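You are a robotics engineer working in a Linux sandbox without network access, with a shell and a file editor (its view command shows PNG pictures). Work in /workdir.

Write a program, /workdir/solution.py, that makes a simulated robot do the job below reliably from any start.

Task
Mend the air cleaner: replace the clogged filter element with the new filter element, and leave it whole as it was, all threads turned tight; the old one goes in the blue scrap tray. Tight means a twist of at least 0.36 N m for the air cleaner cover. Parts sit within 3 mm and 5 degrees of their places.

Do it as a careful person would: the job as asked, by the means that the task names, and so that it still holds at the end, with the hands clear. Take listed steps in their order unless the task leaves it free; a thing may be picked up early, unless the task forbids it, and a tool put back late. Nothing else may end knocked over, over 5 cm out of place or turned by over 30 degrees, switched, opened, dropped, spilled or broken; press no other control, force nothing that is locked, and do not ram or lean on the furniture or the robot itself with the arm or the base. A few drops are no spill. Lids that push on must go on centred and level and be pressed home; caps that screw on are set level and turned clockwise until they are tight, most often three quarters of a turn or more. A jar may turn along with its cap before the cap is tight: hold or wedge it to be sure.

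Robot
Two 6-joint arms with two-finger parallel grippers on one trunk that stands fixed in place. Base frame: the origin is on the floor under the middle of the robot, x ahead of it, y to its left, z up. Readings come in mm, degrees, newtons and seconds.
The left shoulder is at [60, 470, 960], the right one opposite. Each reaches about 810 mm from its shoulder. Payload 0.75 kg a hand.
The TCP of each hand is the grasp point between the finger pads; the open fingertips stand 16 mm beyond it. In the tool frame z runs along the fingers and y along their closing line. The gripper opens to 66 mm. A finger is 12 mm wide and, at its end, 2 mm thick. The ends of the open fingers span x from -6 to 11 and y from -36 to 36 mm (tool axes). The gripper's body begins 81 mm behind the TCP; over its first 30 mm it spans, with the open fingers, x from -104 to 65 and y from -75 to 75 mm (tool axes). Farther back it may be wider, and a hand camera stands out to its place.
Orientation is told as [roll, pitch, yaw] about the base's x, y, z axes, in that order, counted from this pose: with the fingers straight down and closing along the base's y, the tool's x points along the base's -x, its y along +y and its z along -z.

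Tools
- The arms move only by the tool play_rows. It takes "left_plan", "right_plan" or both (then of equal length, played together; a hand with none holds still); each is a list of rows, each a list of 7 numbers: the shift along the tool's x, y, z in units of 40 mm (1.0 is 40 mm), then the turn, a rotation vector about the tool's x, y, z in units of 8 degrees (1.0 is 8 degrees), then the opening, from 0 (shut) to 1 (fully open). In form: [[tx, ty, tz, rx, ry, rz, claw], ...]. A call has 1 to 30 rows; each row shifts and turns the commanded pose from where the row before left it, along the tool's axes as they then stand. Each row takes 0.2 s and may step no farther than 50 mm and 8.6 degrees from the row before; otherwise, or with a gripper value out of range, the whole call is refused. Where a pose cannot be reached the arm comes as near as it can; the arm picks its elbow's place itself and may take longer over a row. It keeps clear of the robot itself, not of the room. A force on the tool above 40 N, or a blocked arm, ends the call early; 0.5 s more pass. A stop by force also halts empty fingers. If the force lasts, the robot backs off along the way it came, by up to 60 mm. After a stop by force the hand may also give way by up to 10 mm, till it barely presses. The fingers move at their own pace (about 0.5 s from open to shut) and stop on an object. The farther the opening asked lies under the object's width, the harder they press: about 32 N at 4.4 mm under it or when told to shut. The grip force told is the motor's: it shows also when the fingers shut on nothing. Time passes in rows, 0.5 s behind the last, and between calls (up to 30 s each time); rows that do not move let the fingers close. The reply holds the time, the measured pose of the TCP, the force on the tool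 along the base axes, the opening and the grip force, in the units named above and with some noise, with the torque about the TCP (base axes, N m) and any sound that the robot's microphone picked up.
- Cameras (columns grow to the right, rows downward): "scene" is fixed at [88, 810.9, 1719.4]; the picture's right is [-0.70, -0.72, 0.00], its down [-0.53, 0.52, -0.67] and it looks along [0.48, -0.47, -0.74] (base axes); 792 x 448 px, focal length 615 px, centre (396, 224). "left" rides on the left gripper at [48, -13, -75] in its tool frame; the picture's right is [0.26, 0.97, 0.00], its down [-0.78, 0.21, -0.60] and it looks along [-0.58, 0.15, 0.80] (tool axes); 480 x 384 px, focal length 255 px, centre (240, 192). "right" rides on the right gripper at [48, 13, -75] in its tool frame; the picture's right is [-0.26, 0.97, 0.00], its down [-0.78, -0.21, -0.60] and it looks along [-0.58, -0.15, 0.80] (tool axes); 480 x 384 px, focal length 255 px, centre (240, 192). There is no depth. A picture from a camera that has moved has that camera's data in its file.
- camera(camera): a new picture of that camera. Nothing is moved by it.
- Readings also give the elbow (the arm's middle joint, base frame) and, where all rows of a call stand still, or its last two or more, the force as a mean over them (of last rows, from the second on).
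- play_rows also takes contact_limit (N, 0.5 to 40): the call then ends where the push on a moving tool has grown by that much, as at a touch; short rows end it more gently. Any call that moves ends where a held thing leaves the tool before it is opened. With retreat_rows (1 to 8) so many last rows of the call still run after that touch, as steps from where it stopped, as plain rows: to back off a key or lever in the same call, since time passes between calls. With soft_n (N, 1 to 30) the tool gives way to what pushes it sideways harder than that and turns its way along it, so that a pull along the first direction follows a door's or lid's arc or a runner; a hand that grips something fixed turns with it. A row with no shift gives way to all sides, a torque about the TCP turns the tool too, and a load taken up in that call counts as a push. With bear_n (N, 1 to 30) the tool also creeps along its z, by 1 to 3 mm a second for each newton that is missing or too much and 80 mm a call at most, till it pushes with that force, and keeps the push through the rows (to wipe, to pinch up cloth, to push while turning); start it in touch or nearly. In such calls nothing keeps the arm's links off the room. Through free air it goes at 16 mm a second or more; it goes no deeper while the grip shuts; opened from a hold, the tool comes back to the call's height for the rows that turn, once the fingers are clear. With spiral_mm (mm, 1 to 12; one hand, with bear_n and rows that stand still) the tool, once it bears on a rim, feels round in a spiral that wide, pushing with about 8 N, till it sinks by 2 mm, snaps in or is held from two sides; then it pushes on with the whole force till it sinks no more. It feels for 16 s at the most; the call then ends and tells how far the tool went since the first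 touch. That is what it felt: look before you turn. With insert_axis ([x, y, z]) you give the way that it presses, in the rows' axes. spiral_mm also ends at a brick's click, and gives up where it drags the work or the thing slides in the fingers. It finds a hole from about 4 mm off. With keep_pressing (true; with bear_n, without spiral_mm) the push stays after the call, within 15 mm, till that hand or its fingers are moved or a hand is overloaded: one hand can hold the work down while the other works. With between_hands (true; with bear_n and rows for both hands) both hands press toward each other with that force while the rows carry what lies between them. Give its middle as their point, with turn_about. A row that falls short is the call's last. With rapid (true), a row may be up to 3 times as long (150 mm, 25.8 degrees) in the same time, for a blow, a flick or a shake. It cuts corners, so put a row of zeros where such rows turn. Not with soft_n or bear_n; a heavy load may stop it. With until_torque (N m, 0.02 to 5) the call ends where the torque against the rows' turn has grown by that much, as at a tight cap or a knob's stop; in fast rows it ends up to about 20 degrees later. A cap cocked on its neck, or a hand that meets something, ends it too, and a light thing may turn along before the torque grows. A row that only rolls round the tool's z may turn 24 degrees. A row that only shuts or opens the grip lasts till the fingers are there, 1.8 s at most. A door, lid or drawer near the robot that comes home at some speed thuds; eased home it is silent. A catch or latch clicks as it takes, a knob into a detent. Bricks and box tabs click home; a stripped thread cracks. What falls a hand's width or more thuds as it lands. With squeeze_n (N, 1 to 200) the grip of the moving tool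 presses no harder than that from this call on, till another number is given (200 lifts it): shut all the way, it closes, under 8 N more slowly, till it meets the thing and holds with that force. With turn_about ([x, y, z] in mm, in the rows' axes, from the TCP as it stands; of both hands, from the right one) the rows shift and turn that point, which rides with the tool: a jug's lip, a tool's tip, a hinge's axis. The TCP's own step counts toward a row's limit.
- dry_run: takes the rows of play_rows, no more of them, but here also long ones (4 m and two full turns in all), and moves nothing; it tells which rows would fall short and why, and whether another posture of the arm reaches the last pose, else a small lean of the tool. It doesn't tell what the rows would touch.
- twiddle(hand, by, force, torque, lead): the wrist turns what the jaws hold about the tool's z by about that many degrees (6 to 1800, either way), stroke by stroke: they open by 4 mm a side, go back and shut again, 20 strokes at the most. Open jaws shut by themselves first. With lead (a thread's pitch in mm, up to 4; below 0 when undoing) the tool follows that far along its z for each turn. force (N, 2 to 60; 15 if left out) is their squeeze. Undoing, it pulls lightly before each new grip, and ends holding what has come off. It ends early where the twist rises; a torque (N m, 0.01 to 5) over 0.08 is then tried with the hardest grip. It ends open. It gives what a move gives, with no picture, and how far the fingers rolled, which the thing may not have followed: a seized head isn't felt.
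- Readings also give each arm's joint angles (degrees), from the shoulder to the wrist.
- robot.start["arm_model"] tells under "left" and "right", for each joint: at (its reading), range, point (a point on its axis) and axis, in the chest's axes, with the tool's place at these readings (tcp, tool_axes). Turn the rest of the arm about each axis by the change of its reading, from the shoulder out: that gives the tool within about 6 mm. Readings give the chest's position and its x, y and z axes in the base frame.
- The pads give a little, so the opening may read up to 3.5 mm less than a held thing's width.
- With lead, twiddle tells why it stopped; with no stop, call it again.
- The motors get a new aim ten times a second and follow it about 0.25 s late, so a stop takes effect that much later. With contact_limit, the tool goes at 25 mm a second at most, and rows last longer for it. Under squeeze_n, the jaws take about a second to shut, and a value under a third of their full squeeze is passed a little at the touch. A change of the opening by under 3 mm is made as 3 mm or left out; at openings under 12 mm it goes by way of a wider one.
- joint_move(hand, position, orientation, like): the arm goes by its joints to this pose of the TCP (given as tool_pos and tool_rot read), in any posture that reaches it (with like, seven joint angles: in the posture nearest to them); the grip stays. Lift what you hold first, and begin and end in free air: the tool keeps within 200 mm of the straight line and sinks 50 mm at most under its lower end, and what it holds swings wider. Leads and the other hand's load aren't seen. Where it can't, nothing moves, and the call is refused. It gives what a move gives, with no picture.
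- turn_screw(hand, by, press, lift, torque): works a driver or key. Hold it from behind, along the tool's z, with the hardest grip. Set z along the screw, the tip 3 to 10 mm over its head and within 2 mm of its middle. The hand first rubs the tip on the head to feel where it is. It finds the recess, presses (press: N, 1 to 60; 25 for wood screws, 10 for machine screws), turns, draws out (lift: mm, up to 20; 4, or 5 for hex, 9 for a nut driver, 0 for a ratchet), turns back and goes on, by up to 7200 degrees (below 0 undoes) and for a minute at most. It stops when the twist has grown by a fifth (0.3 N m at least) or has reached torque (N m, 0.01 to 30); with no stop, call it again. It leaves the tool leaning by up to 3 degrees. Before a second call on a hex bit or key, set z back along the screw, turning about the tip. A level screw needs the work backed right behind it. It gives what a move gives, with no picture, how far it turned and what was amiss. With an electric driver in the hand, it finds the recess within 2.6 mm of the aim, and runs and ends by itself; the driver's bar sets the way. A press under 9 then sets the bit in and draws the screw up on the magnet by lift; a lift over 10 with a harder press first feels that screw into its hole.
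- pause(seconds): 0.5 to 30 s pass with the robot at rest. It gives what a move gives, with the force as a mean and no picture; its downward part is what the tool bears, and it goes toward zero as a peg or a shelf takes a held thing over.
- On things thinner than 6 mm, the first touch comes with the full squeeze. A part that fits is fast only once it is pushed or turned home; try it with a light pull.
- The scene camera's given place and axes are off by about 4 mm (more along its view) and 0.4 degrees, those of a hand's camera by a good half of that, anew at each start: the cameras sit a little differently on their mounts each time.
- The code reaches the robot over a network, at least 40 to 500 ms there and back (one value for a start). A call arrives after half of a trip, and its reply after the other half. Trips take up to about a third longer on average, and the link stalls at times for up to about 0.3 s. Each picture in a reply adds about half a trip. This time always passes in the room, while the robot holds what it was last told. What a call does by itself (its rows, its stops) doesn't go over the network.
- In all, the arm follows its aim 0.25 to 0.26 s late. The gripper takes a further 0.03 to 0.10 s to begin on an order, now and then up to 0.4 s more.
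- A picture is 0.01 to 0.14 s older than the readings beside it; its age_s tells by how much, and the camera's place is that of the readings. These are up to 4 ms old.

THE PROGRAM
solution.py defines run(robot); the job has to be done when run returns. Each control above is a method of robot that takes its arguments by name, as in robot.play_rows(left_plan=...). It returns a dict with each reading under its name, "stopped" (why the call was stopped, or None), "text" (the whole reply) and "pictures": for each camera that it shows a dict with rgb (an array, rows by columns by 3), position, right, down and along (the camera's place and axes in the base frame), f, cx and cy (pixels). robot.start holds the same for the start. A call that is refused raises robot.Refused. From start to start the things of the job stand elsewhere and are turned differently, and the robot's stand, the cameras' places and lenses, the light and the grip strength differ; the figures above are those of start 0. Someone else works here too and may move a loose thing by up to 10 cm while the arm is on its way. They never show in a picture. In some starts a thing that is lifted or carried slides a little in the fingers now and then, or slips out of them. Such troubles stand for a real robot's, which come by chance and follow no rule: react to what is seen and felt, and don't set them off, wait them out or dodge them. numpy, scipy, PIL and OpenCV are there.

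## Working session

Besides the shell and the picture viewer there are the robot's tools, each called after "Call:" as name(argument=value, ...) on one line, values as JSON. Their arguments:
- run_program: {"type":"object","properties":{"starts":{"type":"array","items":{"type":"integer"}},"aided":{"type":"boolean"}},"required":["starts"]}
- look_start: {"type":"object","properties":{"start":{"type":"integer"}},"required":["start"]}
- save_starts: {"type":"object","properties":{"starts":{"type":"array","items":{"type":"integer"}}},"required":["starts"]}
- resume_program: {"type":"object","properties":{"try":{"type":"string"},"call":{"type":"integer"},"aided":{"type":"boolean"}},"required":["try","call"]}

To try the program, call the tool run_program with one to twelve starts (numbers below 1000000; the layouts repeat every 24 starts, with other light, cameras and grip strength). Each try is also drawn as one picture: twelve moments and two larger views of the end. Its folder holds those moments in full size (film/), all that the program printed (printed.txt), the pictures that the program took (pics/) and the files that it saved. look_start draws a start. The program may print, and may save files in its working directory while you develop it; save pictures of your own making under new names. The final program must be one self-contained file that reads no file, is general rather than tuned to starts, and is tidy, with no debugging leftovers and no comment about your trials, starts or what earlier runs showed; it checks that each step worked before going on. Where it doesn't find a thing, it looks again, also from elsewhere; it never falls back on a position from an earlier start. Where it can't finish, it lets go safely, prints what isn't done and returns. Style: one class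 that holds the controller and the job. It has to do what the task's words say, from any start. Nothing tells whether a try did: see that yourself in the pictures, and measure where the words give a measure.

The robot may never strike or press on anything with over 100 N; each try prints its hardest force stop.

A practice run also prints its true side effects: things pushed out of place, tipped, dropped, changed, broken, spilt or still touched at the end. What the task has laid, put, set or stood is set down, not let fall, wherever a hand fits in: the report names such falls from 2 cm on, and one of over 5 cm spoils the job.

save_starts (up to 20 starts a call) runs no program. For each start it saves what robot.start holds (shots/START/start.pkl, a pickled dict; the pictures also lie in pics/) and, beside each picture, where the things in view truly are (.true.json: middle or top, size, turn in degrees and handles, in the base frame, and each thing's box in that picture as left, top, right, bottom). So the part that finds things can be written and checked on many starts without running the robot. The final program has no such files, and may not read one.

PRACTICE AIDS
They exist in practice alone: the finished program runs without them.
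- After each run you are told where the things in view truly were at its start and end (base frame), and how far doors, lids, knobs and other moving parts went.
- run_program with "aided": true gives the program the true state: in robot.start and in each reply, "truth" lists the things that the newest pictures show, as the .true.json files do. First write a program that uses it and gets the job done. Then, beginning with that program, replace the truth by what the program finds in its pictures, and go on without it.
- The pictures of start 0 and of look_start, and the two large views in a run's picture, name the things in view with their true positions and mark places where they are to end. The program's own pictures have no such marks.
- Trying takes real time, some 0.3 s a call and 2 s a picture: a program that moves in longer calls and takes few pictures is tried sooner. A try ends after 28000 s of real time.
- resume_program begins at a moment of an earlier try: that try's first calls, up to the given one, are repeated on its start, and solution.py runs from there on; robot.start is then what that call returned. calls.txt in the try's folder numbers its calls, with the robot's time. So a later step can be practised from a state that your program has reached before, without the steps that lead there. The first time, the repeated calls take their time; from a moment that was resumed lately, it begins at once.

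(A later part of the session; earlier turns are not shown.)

```bash
cd /workdir/dev; wc -l parts/*.py; cat parts/a_head.py parts/b_shapes.py
```

```text
  140 parts/a_head.py
   59 parts/b_shapes.py
  193 parts/c_vision.py
  147 parts/d_arm.py
  218 parts/e_plan.py
  185 parts/f_find.py
  192 parts/g_handle.py
  124 parts/h_job.py
 1258 total
"""Replace the filter element of an engine's air cleaner with a two-armed robot.

Both arms first calibrate their readings by looking at the cover from several sides. The
nearer arm unscrews the cover and stands it aside, the clogged element goes to the scrap
tray, the new one onto the seat, and the cover is screwed back on to a measured twist.

Lengths are in mm and angles in degrees. A pose is a 4 x 4 matrix in the base frame unless
said otherwise; a thing's pose has its origin in the middle of its underside.
"""
from contextlib import suppress
from itertools import chain
from types import SimpleNamespace as Record

import cv2
import numpy as np
from numpy.linalg import inv, norm
from scipy.optimize import least_squares
from scipy.spatial.transform import Rotation

X, Y, Z = np.eye(3)
DOWN = np.diag([-1.0, 1.0, -1.0, 1.0])

# The robot.
SHOULDER = np.array([60.0, 470.0, 960.0])
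UPPER_ARM, FOREARM, HAND = 305.94, 300.0, 200.0
REACH = 595.0
JOINT_LIMITS = np.array([[-173, 9.5, -5, -173, -103, -173], [173, 180, 164, 173, 124, 173]])
OPENING = 66.0
FINGER = np.array([[9, 0, 16], [0, 0, 16], [-26, 4, -74], [17, 35, -35], [30, 24, -57],
                   [4, 29, -73], [17, 7, -79]], float)
# Likely errors of the six joint readings, the camera's place and the camera's axes.
DOUBT = np.array([1.2, 0.8, 0.8, 2.0, 3.0, 2.0, 1.5, 1.5, 1.5, 0.25, 0.25, 0.25])
# The planner's cost beyond which a move is not tried.
AWKWARD = 90.0
TRIM_LIMIT = np.array([15.0, 15.0, 24.0, 4.0, 4.0, 4.0])

# The machine, measured from the underside of the cover when it is screwed down.
BENCH_HEIGHT = 740.0
SEAT_HEIGHT = 113.0
ELEMENT_SEAT = -2.0
STUD_TOP = 71.0
WING_GRIP = 91.5
# Boxes as (front, back, right, left, top): intake pipe, fan, shroud and cylinder.
ENGINE = [(0, 200, -28, 28, 15), (108, 500, -285, -80, 150), (130, 500, -335, -30, 190),
          (158, 500, -40, 60, 190)]
BACKDROP = (190, 600, -320, 700, 330)
# The twist to be read, in N m: the 0.36 that counts as tight, and ample for the wrist's friction.
TWIST = 0.65

# Weights of log red, green and blue that tell a colour from the wood, whatever the light.
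RED = np.float32([1.0, -1.5, 0.5])
BLUE = np.float32([-0.5, 0.0, 0.5])


def pose(shift=(0, 0, 0), turn=(0, 0, 0)):
    """The poses with these origins and rotation vectors; both may be stacked."""
    shift, turn = np.broadcast_arrays(np.asarray(shift, float), np.asarray(turn, float))
    out = np.zeros(shift.shape[:-1] + (4, 4))
    axes = Rotation.from_rotvec(np.radians(turn).reshape(-1, 3)).as_matrix()
    out[..., :3, :3] = axes.reshape(shift.shape[:-1] + (3, 3))
    out[..., :3, 3] = shift
    out[..., 3, 3] = 1
    return out


def along(axis, length):
    return pose(shift=np.multiply.outer(length, axis))


def about(axis, angle):
    return pose(turn=np.multiply.outer(angle, axis))


def origin(poses):
    return poses[..., :3, 3]


def turn_of(poses):
    axes = poses[..., :3, :3]
    turns = Rotation.from_matrix(axes.reshape(-1, 3, 3)).as_rotvec(degrees=True)
    return turns.reshape(axes.shape[:-1])


def apply(poses, points):
    return points @ np.swapaxes(poses[..., :3, :3], -1, -2) + poses[..., None, :3, 3]


def nudged(start, change):
    """A pose shifted by change[:3] and turned about its own origin by change[3:]."""
    out = pose(turn=change[3:]) @ start
    out[..., :3, 3] = origin(start) + change[:3]
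    return out


def offset(goal, start):
    """The change that nudges start to goal."""
    return np.r_[origin(goal) - origin(start), turn_of(goal @ inv(start))]


def unit(vectors):
    return vectors / norm(vectors, axis=-1, keepdims=True)


def grid(*axes):
    return np.stack(np.meshgrid(*axes, indexing="ij"), -1).reshape(-1, len(axes)).astype(float)


class AirCleanerJob:
    """Drives the arms, finds the parts and does the job."""

    def __init__(self, robot):
        self.robot = robot
        self.readings = robot.start
        self.arms = [self.make_arm("left", 1), self.make_arm("right", -1)]
        self.cover = Record(name="cover", edges=self.cover_edges(), colour=RED, radius=41,
                            height=66, symmetry=180, yaws=np.arange(0, 180, 20),
                            grip=WING_GRIP, width=11.3, squeeze=200)
        self.old, self.new = (
            Record(name=name, edges=self.element_edges(), colour=RED, radius=29, height=62,
                   symmetry=6, yaws=[0], grip=46.0, width=56.5, squeeze=15)
            for name in ("clogged element", "new element"))
        self.tray = Record(name="scrap tray", edges=self.tray_edges(), colour=BLUE, radius=92,
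                           height=30, symmetry=180, yaws=np.arange(0, 180, 10))
        self.things = [self.cover, self.old, self.new, self.tray]
        for thing in self.things:
            thing.pose, thing.lost = None, False
        self.seat = self.as_found = self.near = None
        self.bench = BENCH_HEIGHT
        shots = robot.start["pictures"]
        self.pictures = [self.develop(None, shots["scene"])]
        self.pictures += [self.develop(arm, shots[arm.name]) for arm in self.arms]
        self.sightings, self.steps = [], []

    def make_arm(self, name, side):
        arm = Record(name=name, side=side, shoulder=SHOULDER * [1, side, 1], errors=np.zeros(12),
                     trim=np.zeros(6), claw=1.0, load=None, grasp=None, adrift=False)
        arm.command = arm.goal = self.reading(arm)
        arm.mount = inv(arm.command) @ self.stated_eye(self.robot.start["pictures"][name])
        return arm

    # ------------------------------------------------------------------ shapes of the things
    # A shape is a table of points on edges: place, the normals of the two faces that meet
    # there, a rounding radius, and 1 if the thing's colour lies inside the edge or else -1.
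    # A point is on the outline where the first face is seen and the second is not.

    @staticmethod
    def edge(places, seen, hidden, rounding=0, inside=1, both=True):
        places, seen, hidden = np.broadcast_arrays(places, seen, hidden)
        rest = np.tile([rounding, inside], (len(places), 1))
        rows = np.c_[places, seen, hidden, rest]
        return np.r_[rows, np.c_[places, hidden, seen, rest]] if both else rows

    @staticmethod
    def spokes(count, start=0.0):
        angles = np.radians(start + np.arange(count) * 360 / count)
        return np.c_[np.cos(angles), np.sin(angles), np.zeros(count)]

    def rim(self, radius, height, seen, hidden, count=61, **options):
        """A round edge between faces whose normals rise by the angles seen and hidden."""
        spokes = self.spokes(count)
        normals = [spokes * np.cos(a) + Z * np.sin(a) for a in np.radians([seen, hidden])]
        return self.edge(radius * spokes + height * Z, *normals, **options)

    def box(self, low, high, spacing, **options):
        """The twelve edges of a box."""
        rows, ends, axes = [], np.array([low, high], float), np.eye(3)
        for i, j, k in ((0, 1, 2), (1, 2, 0), (2, 0, 1)):
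            run = np.arange(low[i] + spacing / 2, high[i], spacing)[:, None] * axes[i]
            for a, b in grid([0, 1], [0, 1]).astype(int):
                places = run + ends[a, j] * axes[j] + ends[b, k] * axes[k]
                rows.append(self.edge(places, (2 * a - 1) * axes[j], (2 * b - 1) * axes[k],
                                      **options))
        return np.concatenate(rows)

    def cover_edges(self):
        wall = [self.edge(41 * self.spokes(36) + height * Z, self.spokes(36, -5),
                          self.spokes(36, 5)) for height in range(14, 60, 6)]
        wing = self.box((-18.8, -1.9, 75), (18.8, 1.9, 87), 2.5, rounding=4, inside=-1)
        on_hub = (np.abs(wing[:, 0]) < 11) & (wing[:, 2] < 76)
        return np.concatenate([self.rim(36, 66, 90, 51), self.rim(41, 62, 51, -12), *wall,
                               wing[~on_hub]])

    def element_edges(self):
        top = np.concatenate([self.rim(29, 62, 90, 0), self.rim(29, 57.5, 0, -90, both=False),
                              self.rim(16, 62, 90, 180, count=31, both=False),
                              self.rim(16, 57.5, 180, 270, count=31, both=False)])
        bottom = top * np.r_[np.tile([1, 1, -1], 3), 1, 1]
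        bottom[:, 2] += 62
        return np.r_[top, bottom]

    def tray_edges(self):
        rows = self.box((-74, -59, 0), (74, 59, 30), 12)
        return rows[(np.abs(rows[:, 0]) < 64) | (np.abs(rows[:, 1]) < 49)]

    def hull(self, thing):
        """Points round the top and the bottom of a thing, in its own frame."""
        ring = thing.radius * self.spokes(16)
        return np.r_[ring, ring + thing.height * Z]
```

```bash
cd /workdir/dev; cat parts/g_handle.py parts/h_job.py
```

```text
    # ------------------------------------------------------------------------------ handling

    def backed(self, arm, tool, distance):
        return self.within_reach(arm, tool @ along(-Z, distance), origin(tool))

    def holding(self, arm, place):
        """The tool pose that holds the load at a place, tipped a little if the reach needs it."""
        return self.within_reach(arm, place @ inv(arm.grasp), origin(place))

    def approach(self, arm, thing, hold):
        """Bring the open fingers round a thing; gives up if that is not where it was."""
        planned = thing.pose
        self.travel(arm, self.backed(arm, planned @ hold, 85))
        for distance in (50, 0):
            if not self.observe(arm, thing):
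                return False
            change = offset(thing.pose @ hold, planned @ hold)
            if (norm(change[:3]) > 28 or norm(change[3:]) > 15
                    or self.effort(arm, np.array([thing.pose @ hold]), [thing])[0] > 2 * AWKWARD):
                return False
            goal = self.backed(arm, thing.pose @ hold, distance)
            self.slide(arm, goal, 12 if distance else 9)
            self.settle(arm, goal, 1.2, 3)
            if norm(offset(goal, self.tool(arm))[:3]) > 10:
                raise RuntimeError(f"the {arm.name} arm does not get to the {thing.name}")
        return True

    def pick(self, thing, planner):
        """Take a thing by the grasp that the planner gives, and lift it clear.

        Where the planner has no good grasp, the thing is first stood at a handier place.
        """
        for _ in range(6):
            if thing.lost:
                self.inspect(thing)
            plan = planner()
            relayed = plan.cost > AWKWARD
            if relayed:
                plan = self.plan_relay(thing, planner)
            if plan.cost > AWKWARD:
                raise RuntimeError(f"no hand can get at the {thing.name}")
            arm = plan.arm
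            if not self.approach(arm, thing, plan.hold):
                continue
            if not self.shut(arm, thing):
                self.let_go(arm)
                continue
            arm.load, arm.grasp = thing, plan.grasp
            self.lift(arm)
            if not relayed:
                return plan
            self.carry(arm, plan.rest)
            self.set_down(arm, plan.rest)
        raise RuntimeError(f"the {thing.name} could not be gripped")

    def lift(self, arm):
        """Raise the load straight up until it is clear of where it stood."""
        start = arm.goal @ arm.grasp
        for height in np.linspace(0, self.hover(start), 8)[1:]:
            self.guide(arm, self.holding(arm, along(Z, height) @ start), 8)

    def let_go(self, arm):
        self.open(arm)
        self.slide(arm, self.backed(arm, arm.goal, 55), 15)

    def lower(self, arm, rest, tolerance, clear=14):
        """Lower the load onto a place until it is borne, feeling its way for the last stretch."""
        def above(height):
            return self.holding(arm, along(Z, height) @ rest)

        thing, top = arm.load, self.hover(rest)
        if not self.check_hold(arm) and self.on_seat(rest):
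            raise RuntimeError(f"the {thing.name} cannot be made out in the {arm.name} hand")
        self.slide(arm, above(top))
        self.settle(arm, above(top), 2 * tolerance, 6)
        if norm(offset(above(top), self.tool(arm))[:2]) > 8:
            raise RuntimeError(f"the {arm.name} arm does not get the {thing.name} over its place")
        for height in np.linspace(top, clear + 4, int((top - clear) / 12) + 2)[1:]:
            self.guide(arm, above(height))
            if self.force(arm)[2] > 14:
                raise RuntimeError(f"the {thing.name} met something on its way down")
        self.check_hold(arm)
        self.guide(arm, above(clear))
        self.settle(arm, above(clear), tolerance)
        forces = [2.0, 4.0]
        for height in np.arange(clear - 3, -25, -3):
            stopped = self.guide(arm, above(height), 3, lift_gain=0, feeling=True)
            if stopped or self.force(arm)[2] > np.median(forces) + 5:
                break
            forces.append(self.force(arm)[2])
        if origin(self.tool(arm) @ arm.grasp)[2] > rest[2, 3] + 13:
            raise RuntimeError(f"the {thing.name} does not come down to its place")

    def carry(self, arm, rest):
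        self.travel(arm, self.holding(arm, along(Z, self.hover(rest) + 12) @ rest))

    def set_down(self, arm, rest, tolerance=3.0, clear=14):
        self.lower(arm, rest, tolerance, clear)
        self.guide(arm, along(Z, 3) @ arm.goal, lift_gain=0)
        self.let_go(arm)

    def put_aside(self, arm):
        """Stand the load on a free part of the bench."""
        thing, choices = arm.load, []
        for spot, cost in self.free_spots(thing, [arm]):
            rests = spot @ about(Z, np.arange(0, 360, 12))
            costs = self.handling(arm, thing, rests @ inv(arm.grasp), spot)
            if thing is self.cover:
                cost += self.hindrance(spot)
            choices.append((cost + costs.min(), rests[costs.argmin()]))
        _, rest = min(choices, key=lambda choice: choice[0])
        self.carry(arm, rest)
        self.set_down(arm, rest)

    # -------------------------------------------------------------------------- the cover's thread

    def wing_grip(self, arm, roll):
        """The tool pose on the wing of the cover on the stud, with the wrist near some roll."""
        centred = self.levelled(self.cover.pose, self.cover.height)
        centred[:2, 3] = self.seat[:2]
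        tools = centred @ along(Z, WING_GRIP) @ DOWN @ about(Z, [0, 180])
        return tools[np.abs(self.inverse(arm, tools)[:, 5] - roll).argmin()]

    def gauge_cover(self, arm):
        """Look at the cover on the stud; tells how high it stands above its seat."""
        if not self.observe(arm, self.cover) or not self.on_seat(self.cover.pose):
            raise RuntimeError("the cover was not seen on the air cleaner")
        return self.cover.pose[2, 3] - self.seat[2]

    def grip_wing(self, arm):
        """Take the wing from where the open fingers are; tells how high the cover stands."""
        for raised in (0, 3, -3):
            height = self.gauge_cover(arm)
            goal = along(Z, raised) @ self.wing_grip(arm, self.wrist_roll(arm))
            self.slide(arm, goal)
            self.settle(arm, goal, 1.2, 2.5)
            if self.shut(arm, self.cover):
                return height
            self.open(arm)
        raise RuntimeError("the cover's wing could not be gripped")

    def wrist_roll(self, arm):
        return self.inverse(arm, arm.command)[5]

    def comes_free(self, arm):
        """Pull lightly on the gripped cover and tell whether it rises."""
        start, height = arm.goal, self.tool(arm)[2, 3]
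        for pull in range(6, 35, 4):
            goal = self.within_reach(arm, along(Z, pull) @ start, self.seat)
            stopped = self.guide(arm, goal, lift_gain=0, feeling=True)
            if stopped or self.force(arm)[2] < -11.5 or norm(self.force(arm)) > 28:
                break
            if self.tool(arm)[2, 3] > height + 6:
                return True
        self.guide(arm, start, lift_gain=0, feeling=True)
        return False

    def unscrew(self, arm):
        """Turn the cover counterclockwise, half a turn at a time, until it can be lifted."""
        self.travel(arm, self.backed(arm, self.wing_grip(arm, 60), 45))
        for stroke in range(24):
            height = self.grip_wing(arm)
            self.roll(arm, -90 - self.wrist_roll(arm))
            if (height > 3 or stroke > 7) and self.comes_free(arm):
                arm.load, arm.grasp = self.cover, inv(along(Z, WING_GRIP) @ DOWN)
                return
            self.open(arm)
            self.roll(arm, 180)
        raise RuntimeError("the cover does not come off")

    def pull_tight(self, arm):
        """Turn on by small steps and tell whether the twist rises to what is wanted."""
        for _ in range(10):
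            self.roll(arm, 2)
            if self.twist(arm) > TWIST:
                return True
        return False

    def screw_down(self, arm):
        """Turn the gripped cover clockwise; tells whether it got tight at its proper height."""
        heights = []
        while len(heights) < 5 or heights[-1] < heights[-5] - 1:
            while self.wrist_roll(arm) < 80:
                resisted = self.roll(arm, 90 - self.wrist_roll(arm), 8, until_torque=0.15)
                if resisted and self.pull_tight(arm):
                    self.open(arm)
                    return self.gauge_cover(arm) < 2
            self.open(arm)
            self.roll(arm, -180)
            heights.append(self.grip_wing(arm))
        return False

    # ------------------------------------------------------------------------------- the job
    # Each step starts from where the things are now, so it can be taken again after a setback.

    def take_stock(self):
        """Find the parts and calibrate both arms."""
        self.seat, self.sightings = None, []
        self.locate(self.cover)
        self.seat = origin(self.cover.pose)
        self.near, far = sorted(self.arms, key=lambda arm: norm(arm.shoulder - self.seat))
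        self.calibrate(far)
        self.calibrate(self.near)
        self.as_found, self.old.pose = self.cover.pose, pose(self.seat + ELEMENT_SEAT * Z)
        self.locate(self.tray)
        self.locate(self.new)
        self.inspect(self.new)

    def take_cover_off(self):
        if self.cover.lost:
            self.inspect(self.cover)
        if self.on_seat(self.cover.pose):
            self.unscrew(self.near)
            self.lift(self.near)
        else:
            self.pick(self.cover, self.plan_cover)
        self.put_aside(self.near)

    def is_scrapped(self):
        middle = self.old.pose @ along(Z, self.old.height / 2)
        across = np.abs(origin(inv(self.tray.pose) @ middle)[:2])
        return np.all(across < [50, 35]) and middle[2, 3] < self.bench + 44

    def scrap_old_element(self):
        self.inspect(self.tray)
        if self.old.lost or self.is_scrapped():
            self.inspect(self.old)
        if self.is_scrapped():
            return
        plan = self.pick(self.old, self.plan_scrapping)
        self.carry(plan.arm, plan.rest)
        if self.tray_moved(plan.arm):
            raise RuntimeError("the scrap tray is no longer where it was")
        self.set_down(plan.arm, plan.rest, clear=self.tray.height + 5)
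        if not self.observe(plan.arm, self.old):
            self.inspect(self.old)
        if not self.is_scrapped():
            raise RuntimeError("the clogged element did not come to stand in the tray")

    def is_fitted(self):
        miss = origin(self.new.pose) - self.seat - ELEMENT_SEAT * Z
        return self.new.pose[2, 2] > 0.99 and norm(miss[:2]) < 4 and abs(miss[2]) < 2.7

    def fit_new_element(self):
        if self.new.lost or self.on_seat(self.new.pose):
            self.inspect(self.new)
        if self.is_fitted():
            return
        plan = self.pick(self.new, self.plan_fitting)
        self.carry(plan.arm, plan.rest)
        self.set_down(plan.arm, plan.rest, 0.7)
        if not self.observe(plan.arm, self.new):
            self.inspect(self.new)
        if not self.is_fitted():
            raise RuntimeError("the new element does not sit flat on its seat")

    def put_cover_on(self):
        arm = self.near
        if self.cover.lost:
            self.inspect(self.cover)
        if self.on_seat(self.cover.pose):
            self.travel(arm, self.backed(arm, self.wing_grip(arm, -60), 45))
            self.grip_wing(arm)
        else:
            self.pick(self.cover, self.plan_cover)
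            self.cover.pose = self.as_found
            rest = self.wing_grip(arm, -70) @ arm.grasp
            self.carry(arm, rest)
            self.lower(arm, along(Z, 5) @ rest, 0.7)
            self.cover.pose, arm.load = self.tool(arm) @ arm.grasp, None
        tight = self.screw_down(arm)
        self.let_go(arm)
        if not tight:
            self.steps[:0] = [self.take_cover_off, self.fit_new_element]
            raise RuntimeError("the cover does not screw down to its seat")

    def clear_hands(self):
        for arm in self.arms:
            if norm(origin(arm.goal) - origin(self.home(arm))) > 60:
                self.route(arm, self.home(arm))

    def recover(self):
        """Stand aside whatever is held, and draw the open hands back."""
        for arm in self.arms:
            if arm.load:
                self.lift(arm)
                self.put_aside(arm)
            elif arm.claw < 1:
                self.let_go(arm)

    def run(self):
        self.steps = [self.take_stock, self.take_cover_off, self.scrap_old_element,
                      self.fit_new_element, self.put_cover_on, self.scrap_old_element,
                      self.clear_hands]
        setbacks = 0
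        while self.steps and setbacks < 10:
            try:
                if setbacks:
                    self.recover()
                self.steps[0]()
                self.steps.pop(0)
            except (RuntimeError, self.robot.Refused) as trouble:
                print(f"Setback: {trouble}.")
                setbacks += 1
        if not self.steps:
            print("Done: the new element is in, the cover tight, the old element in the tray.")
            return
        for step in (self.recover, self.recover, self.clear_hands):
            with suppress(RuntimeError, self.robot.Refused):
                step()
        names = dict.fromkeys(step.__name__.replace("_", " ") for step in self.steps[:-1])
        print("Not done:", ", ".join(names) or "clear hands")


def run(robot):
    AirCleanerJob(robot).run()
```

```bash
cd /workdir/dev; cat parts/c_vision.py parts/d_arm.py
```

```text
    # -------------------------------------------------------------------------------- seeing

    @staticmethod
    def stated_eye(shot):
        eye = pose(shot["position"])
        axes = np.transpose([shot["right"], shot["down"], shot["along"]])
        eye[:3, :3] = Rotation.from_matrix(axes).as_matrix()
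        return eye

    def eye(self, picture):
        """Where the camera truly stood, by the present calibration."""
        if picture.arm is None:
            return picture.stated
        return self.hand_eye(picture.arm, picture.joints, picture.arm.errors)

    def hand_eye(self, arm, joints, errors):
        return self.forward(arm, joints + errors[:6]) @ arm.mount @ pose(errors[6:9], errors[9:])

    @staticmethod
    def pixels(picture, points):
        """Columns and rows of points that are given in the camera's frame."""
        return points[..., :2] / np.maximum(points[..., 2:], 3) * picture.focal + picture.centre

    def photograph(self, arm=None):
        """A new picture from a hand's camera or, with no arm, from the fixed one."""
        camera = arm.name if arm else "scene"
        return self.develop(arm, self.robot.camera(camera=camera)["pictures"][camera])

    def develop(self, arm, shot):
        rgb = cv2.GaussianBlur(np.asarray(shot["rgb"], np.float32), (0, 0), 0.7) + 12
        picture = Record(arm=arm, rgb=rgb, focal=shot["f"], stated=self.stated_eye(shot),
                         centre=np.array([shot["cx"], shot["cy"]]) - 0.5,
                         blind=np.zeros(rgb.shape[:2], np.uint8))
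        picture.blind[[0, -1]] = picture.blind[:, [0, -1]] = 1
        if arm:
            picture.joints = self.inverse(arm, self.reading(arm))
            view = inv(arm.mount @ pose(arm.errors[6:9], arm.errors[9:]))
            for side in (-1, 1):
                finger = (FINGER + Y * self.width(arm) / 2) * [1, side, 1]
                self.blot(picture, picture.blind, apply(view, finger), 9)
        return picture

    def blot(self, picture, mask, points, margin):
        corners = cv2.convexHull(self.pixels(picture, points).round().astype(np.int32))
        cv2.fillConvexPoly(mask, corners, 1)
        cv2.polylines(mask, [corners], True, 1, 2 * margin + 1)

    def blind_spots(self, picture, thing):
        """The pixels in which the fingers or the other things may hide this thing."""
        mask, view = picture.blind.copy(), inv(self.eye(picture))
        arm = picture.arm
        if arm and arm.load and arm.load is not thing:
            held = view @ self.forward(arm, picture.joints + arm.errors[:6]) @ arm.grasp
            self.blot(picture, mask, apply(held, self.hull(arm.load)), 9)
        return mask

    @staticmethod
    def sample(image, pixels):
        height, width = image.shape[:2]
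        pixels = np.clip(pixels + 0.5, 0, [width - 1, height - 1]).astype(np.int32)
        return image[pixels[..., 1], pixels[..., 0]]

    @staticmethod
    def woody(rgb):
        logs = np.log(rgb)
        return ((logs @ BLUE < -0.17) & (logs @ RED > -0.06) & (logs @ RED < 0.2)
                & (rgb[..., 1] > 55))

    def tint(self, picture, colour):
        """How strongly each pixel shows a colour, with wood and greys near zero."""
        tint = np.log(picture.rgb) @ colour
        wood = tint[self.woody(picture.rgb)]
        floor = max(0.0, np.median(wood) - 0.02) if len(wood) else 0.0
        return np.maximum(tint - floor, 0)

    @staticmethod
    def on_outline(edges, axes, centres):
        """Which edge points lie on the outline, for each of some centres in a camera's frame."""
        places, seen, hidden = (edges[:, i:i + 3] @ axes.T for i in (0, 3, 6))
        return ((centres @ seen.T + np.sum(places * seen, 1) < 0)
                & (centres @ hidden.T + np.sum(places * hidden, 1) > 0))

    def search(self, picture, thing, places, turns, depth, count):
        """The few best poses of a thing, by the contrast across its outline at some depth."""
        view = inv(self.eye(picture))
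        tint = self.tint(picture, thing.colour)
        tint[self.blind_spots(picture, thing) > 0] = np.nan
        centres = apply(view, places).astype(np.float32)
        edges = thing.edges[::2]
        outward = unit(edges[:, 3:6] + edges[:, 6:9])
        surface = edges[:, :3] + edges[:, 9:10] * outward
        across = depth * edges[:, 10:] * outward
        scores = np.zeros((len(turns), len(places)))
        for score, turn in zip(scores, turns):
            axes = (view @ turn)[:3, :3]
            which, point = np.nonzero(self.on_outline(edges, axes, centres))
            inner, outer = (
                self.sample(tint, self.pixels(picture, centres[which] + (side @ axes.T)[point]))
                for side in (surface - across, surface + across))
            contrast = np.clip((inner - outer) / 0.15, -1, 1)
            weight = np.where(np.isnan(contrast), 0.3, 1)
            score[:] = (np.bincount(which, np.nan_to_num(contrast), len(places))
                        / (np.bincount(which, weight, len(places)) + 5))
        found = []
        while len(found) < count and scores.max() > 0.25:
            turn, place = np.unravel_index(scores.argmax(), scores.shape)
            found.append(pose(places[place]) @ turns[turn])
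            scores[:, norm(places - places[place], axis=1) < 20] = 0
        return found

    @staticmethod
    def find_edges(picture, colour, pixels, normals, reach):
        """How far along its normal each pixel lies from the end of a colour, and how clearly."""
        steps = np.arange(-reach - 3, reach + 3.01, 0.5)
        lines = (pixels[:, None] + steps[:, None] * normals[:, None]).astype(np.float32)
        rgb = cv2.remap(picture.rgb, lines[..., 0], lines[..., 1], cv2.INTER_LINEAR,
                        borderMode=cv2.BORDER_REPLICATE)
        tint = np.log(rgb) @ colour
        drop = (tint[:, 2:-10] + tint[:, 4:-8] - tint[:, 8:-4] - tint[:, 10:-2]) / 2
        drop *= tint[:, 2:-10] > 0.1
        best = np.argmax(np.minimum(drop, 0.3 + drop / 10)
                         * np.exp(-0.5 * (steps[6:-6] / reach) ** 2), 1)
        rows = np.arange(len(pixels))
        mix = np.sum(rgb * (colour / rgb[rows, best + 11])[:, None], 2)
        window = best[:, None] + np.arange(1, 10)
        slope = (mix[:, :-2] - mix[:, 2:])[rows[:, None], window]
        slope = np.maximum(slope - 0.5 * slope.max(1, keepdims=True), 0) + 1e-9
        return np.sum(slope * steps[window + 1], 1) / slope.sum(1), drop[rows, best]

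    @staticmethod
    def apart_from_wing(edges, pixels):
        """Drops the cover's rim behind the wing, and the wing's edges with no red behind them."""
        wing, keep = edges[:, 10] < 0, np.ones(len(edges), bool)
        if wing.any() and not wing.all():
            for own, sign in ((wing, 1), (~wing, -1)):
                other = cv2.convexHull(pixels[~own].astype(np.float32))
                keep[own] = [sign * cv2.pointPolygonTest(other, tuple(pixel), True) > 2
                             for pixel in pixels[own]]
        return keep

    def fit(self, picture, thing, guess, lean_doubt):
        """Fit a thing's outline to the picture. The result is in the camera's frame."""
        start = seen = inv(self.eye(picture)) @ guess
        blind = self.blind_spots(picture, thing)
        distance = norm(apply(start, np.array([[0, 0, thing.height]])))
        widest = np.clip(6 * picture.focal / distance, 3, 22)
        axis = np.outer(start[:3, 2], start[:3, 2])
        prior = np.diag([30.0 ** -2] * 3 + [0.0] * 3 + [0.3 ** -2])
        prior[3:6, 3:6] = (np.eye(3) - axis) / lean_doubt ** 2 + axis / 15 ** 2
        swell = 0.0
        for reach in np.geomspace(widest, 2, 7):
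            edges = thing.edges[self.on_outline(thing.edges, seen[:3, :3], origin(seen)[None])[0]]
            points = apply(seen, edges[:, :3])
            first, second = edges[:, 3:6] @ seen[:3, :3].T, edges[:, 6:9] @ seen[:3, :3].T
            across = np.cross(unit(points), unit(np.cross(first, second)))
            outward = unit(across) * np.sign(np.sum(across * (first + second), 1))[:, None]
            points += edges[:, 9:10] * outward
            outward *= edges[:, 10:]
            pixels, normals = self.pixels(picture, points), unit(outward[:, :2])
            end_on = norm(across, axis=1) < 0.26
            free = (self.sample(blind, pixels) == 0) & ~end_on & self.apart_from_wing(edges, pixels)
            if free.sum() < 15:
                return None
            points, outward = points[free], outward[free]
            miss, clarity = self.find_edges(picture, thing.colour, pixels[free], normals[free],
                                            reach)
            scale = picture.focal / points[:, 2] / norm(outward[:, :2], axis=1)
            levers = np.radians(np.cross(points - origin(seen), outward))
            slopes = np.c_[np.c_[outward, levers] * scale[:, None], np.ones(len(points))]
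            moved, step = np.r_[offset(seen, start), swell], np.zeros(7)
            for _ in range(4):
                rest = miss - swell - slopes @ step
                weight = (clarity > 0.06) / (1 + (rest / max(0.6, reach / 3)) ** 2)
                certainty = slopes.T @ (weight[:, None] * slopes) + prior
                step = np.linalg.solve(certainty,
                                       slopes.T @ (weight * (miss - swell)) - prior @ moved)
            seen, swell = nudged(seen, step[:6]), swell + step[6]
        good = (clarity > 0.06) & (np.abs(rest) < 1.2)
        return Record(picture=picture, seen=seen, pose=self.eye(picture) @ seen,
                      spread=inv(certainty)[:6, :6], match=good.mean(),
                      shown=good.sum() / np.sum(~end_on), count=good.sum())

    def spot(self, picture, thing, places, turns, depth=4.0, lean_doubt=2.0):
        """The best sighting of a thing at one of these places, or None."""
        fits = [self.fit(picture, thing, guess, lean_doubt)
                for guess in self.search(picture, thing, places, turns, depth, 3)]
        return self.best(fit for fit in fits if fit and fit.match > 0.62 and fit.shown > 0.3
                         and self.is_like(fit, thing))

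    @staticmethod
    def best(fits):
        return max(filter(None, fits), key=lambda fit: fit.match + fit.shown, default=None)

    # ------------------------------------------------------------------------------ the arms

    @staticmethod
    def forward(arm, joints):
        """The tool's pose for the angles of waist, shoulder, elbow and the three wrist joints."""
        waist, shoulder, elbow, twist, pitch, roll = np.moveaxis(joints, -1, 0)
        return (pose(arm.shoulder) @ about(Z, waist) @ about(-Y, shoulder) @ along(X, UPPER_ARM)
                @ about(Y, elbow) @ along(X, FOREARM) @ about(X, twist) @ about(Y, pitch)
                @ about(X, roll) @ along(X, HAND) @ about(-Y, 90) @ DOWN)

    @staticmethod
    def wrist(arm, tools):
        """From the shoulder to the wrist."""
        return origin(tools) - HAND * tools[..., :3, 2] - arm.shoulder

    def inverse(self, arm, tools):
        """The joint angles for tool poses; beyond its reach the arm is nearly stretched."""
        wrist = self.wrist(arm, tools)
        waist = np.degrees(np.arctan2(wrist[..., 1], wrist[..., 0]))
        rise = np.degrees(np.arctan2(wrist[..., 2], norm(wrist[..., :2], axis=-1)))
        span = np.clip(norm(wrist, axis=-1), 50, UPPER_ARM + FOREARM - 1.5)
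        above, below = (np.degrees(np.arccos((a * a + span * span - b * b) / (2 * a * span)))
                        for a, b in ((UPPER_ARM, FOREARM), (FOREARM, UPPER_ARM)))
        rest = about(Y, rise - below) @ about(-Z, waist) @ tools @ DOWN @ about(Y, 90)
        wrist_joints = np.degrees([np.arctan2(rest[..., 1, 0], -rest[..., 2, 0]),
                                   np.arccos(np.clip(rest[..., 0, 0], -1, 1)),
                                   np.arctan2(rest[..., 0, 1], rest[..., 0, 2])])
        return np.stack([waist, rise + above, above + below, *wrist_joints], -1)

    def reading(self, arm):
        tool = pose(self.readings[f"{arm.name}_tool_pos"])
        tool[:3, :3] = Rotation.from_euler("xyz", self.readings[f"{arm.name}_tool_rot"],
                                           degrees=True).as_matrix()
        return tool @ DOWN

    def tool(self, arm):
        """Where the tool truly is."""
        return self.forward(arm, self.inverse(arm, self.reading(arm)) + arm.errors[:6])

    def width(self, arm):
        return self.readings[f"{arm.name}_gripper_width"]

    def force(self, arm):
        return self.readings[f"{arm.name}_wrist_force"]

    def twist(self, arm):
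        return self.readings[f"{arm.name}_wrist_torque"][2]

    def play(self, arm, commands, **options):
        """Send a row for each commanded pose. Tells why the arm stopped early, if it did."""
        for first in range(0, len(commands), 30):
            path = np.concatenate([[arm.command], commands[first:first + 30]])
            steps = inv(path[:-1]) @ path[1:]
            rows = np.c_[origin(steps) / 40, turn_of(steps) / 8, np.full(len(steps), arm.claw)]
            self.readings = self.robot.play_rows(**{f"{arm.name}_plan": rows.tolist()}, **options)
            arm.command = path[-1]
            stopped = self.readings["stopped"] or next(
                (line for line in self.readings["text"].splitlines() if "short by" in line), None)
            if stopped:
                arm.command, arm.goal, arm.trim = self.reading(arm), self.tool(arm), np.zeros(6)
                arm.adrift = True
                return stopped
        return None

    def anchor(self, arm):
        """After a stop the commanded pose is known only roughly; set it to where the tool is."""
        position, orientation, joints = (self.readings[f"{arm.name}_{what}"]
                                         for what in ("tool_pos", "tool_rot", "joint angles"))
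        arm.command, arm.adrift = self.reading(arm), False
        with suppress(self.robot.Refused):
            self.readings = self.robot.joint_move(hand=arm.name, position=position,
                                                  orientation=orientation, like=joints)

    def drive(self, arm, goals, pace, rest=0, feeling=False):
        """Move by the joints through true tool poses, at so many mm a row at most.

        An early stop is a setback, unless the tool is feeling for a touch; then it is told.
        """
        corners = self.inverse(arm, nudged(np.array(goals), arm.trim)) - arm.errors[:6]
        corners = np.r_[[self.inverse(arm, arm.command)], np.clip(corners, *JOINT_LIMITS)]
        joints = np.concatenate([np.linspace(a, b, 20) for a, b in zip(corners, corners[1:])])
        path = self.forward(arm, joints)
        steps = inv(path[:-1]) @ path[1:]
        times = np.maximum(norm(origin(steps), axis=1) / pace, norm(turn_of(steps), axis=1) / 7.5)
        times = np.r_[0, np.cumsum(times + 1e-6)]
        ticks = np.linspace(0, times[-1], int(times[-1]) + 2)[1:]
        ticks = np.r_[ticks, np.full(rest, times[-1])]
        joints = np.transpose([np.interp(ticks, times, joint) for joint in joints.T])
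        arm.goal = goals[-1]
        stopped = self.play(arm, self.forward(arm, joints))
        self.check_load(arm)
        if stopped and not feeling:
            raise RuntimeError(f"the {arm.name} arm was stopped: {stopped}")
        return stopped

    def check_load(self, arm):
        """Notice from the opening that a held thing has gone, most likely straight down."""
        thing = arm.load
        if thing and self.width(arm) < thing.width - 7:
            x, y, _ = origin(self.tool(arm) @ arm.grasp)
            over_seat = norm(self.seat[:2] - [x, y]) < 25
            thing.pose = pose([x, y, self.seat[2] if over_seat else self.bench])
            arm.load, thing.lost = None, True
            raise RuntimeError(f"the {thing.name} slipped out of the {arm.name} hand")

    def guide(self, arm, goal, pace=6.0, lift_gain=0.7, feeling=False):
        """A short move, with the command trimmed by what the soft joints last fell short."""
        miss = offset(arm.goal, self.tool(arm))
        gain = np.array([0.7, 0.7, lift_gain * (abs(miss[2]) > 2), 0.6, 0.6, 0.6])
        arm.trim = np.clip(arm.trim + gain * miss, -TRIM_LIMIT, TRIM_LIMIT)
        return self.drive(arm, [goal], pace, feeling=feeling)

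    def settle(self, arm, goal, tolerance, height_tolerance=4.0):
        for _ in range(6):
            miss = offset(goal, self.tool(arm))
            if (norm(miss[:2]) < tolerance and abs(miss[2]) < height_tolerance
                    and norm(miss[3:]) < 1):
                return
            self.guide(arm, goal)

    def slide(self, arm, goal, step=10.0):
        """Go straight to a pose in guided steps."""
        start = arm.goal
        change = offset(goal, start)
        count = int(norm(change[:3]) / step) + 1
        for part in np.arange(1, count + 1) / count:
            self.guide(arm, nudged(start, part * change))

    def roll(self, arm, angle, pace=20.0, **options):
        """Turn the tool about its own axis, clockwise as seen from above."""
        count = int(abs(angle) / pace) + 1
        arm.goal = arm.goal @ about(Z, angle)
        return self.play(arm, arm.command @ about(Z, np.arange(1, count + 1) * angle / count),
                         **options)

    def shut(self, arm, thing):
        """Close the fingers and tell whether they found the thing."""
        arm.claw = 0.0
        self.play(arm, [arm.command], squeeze_n=thing.squeeze)
        return abs(self.width(arm) - thing.width) < 3.5

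    def open(self, arm):
        if arm.load:
            arm.load.pose = self.tool(arm) @ arm.grasp
        arm.claw, arm.load = 1.0, None
        self.play(arm, [arm.command], squeeze_n=200)
```

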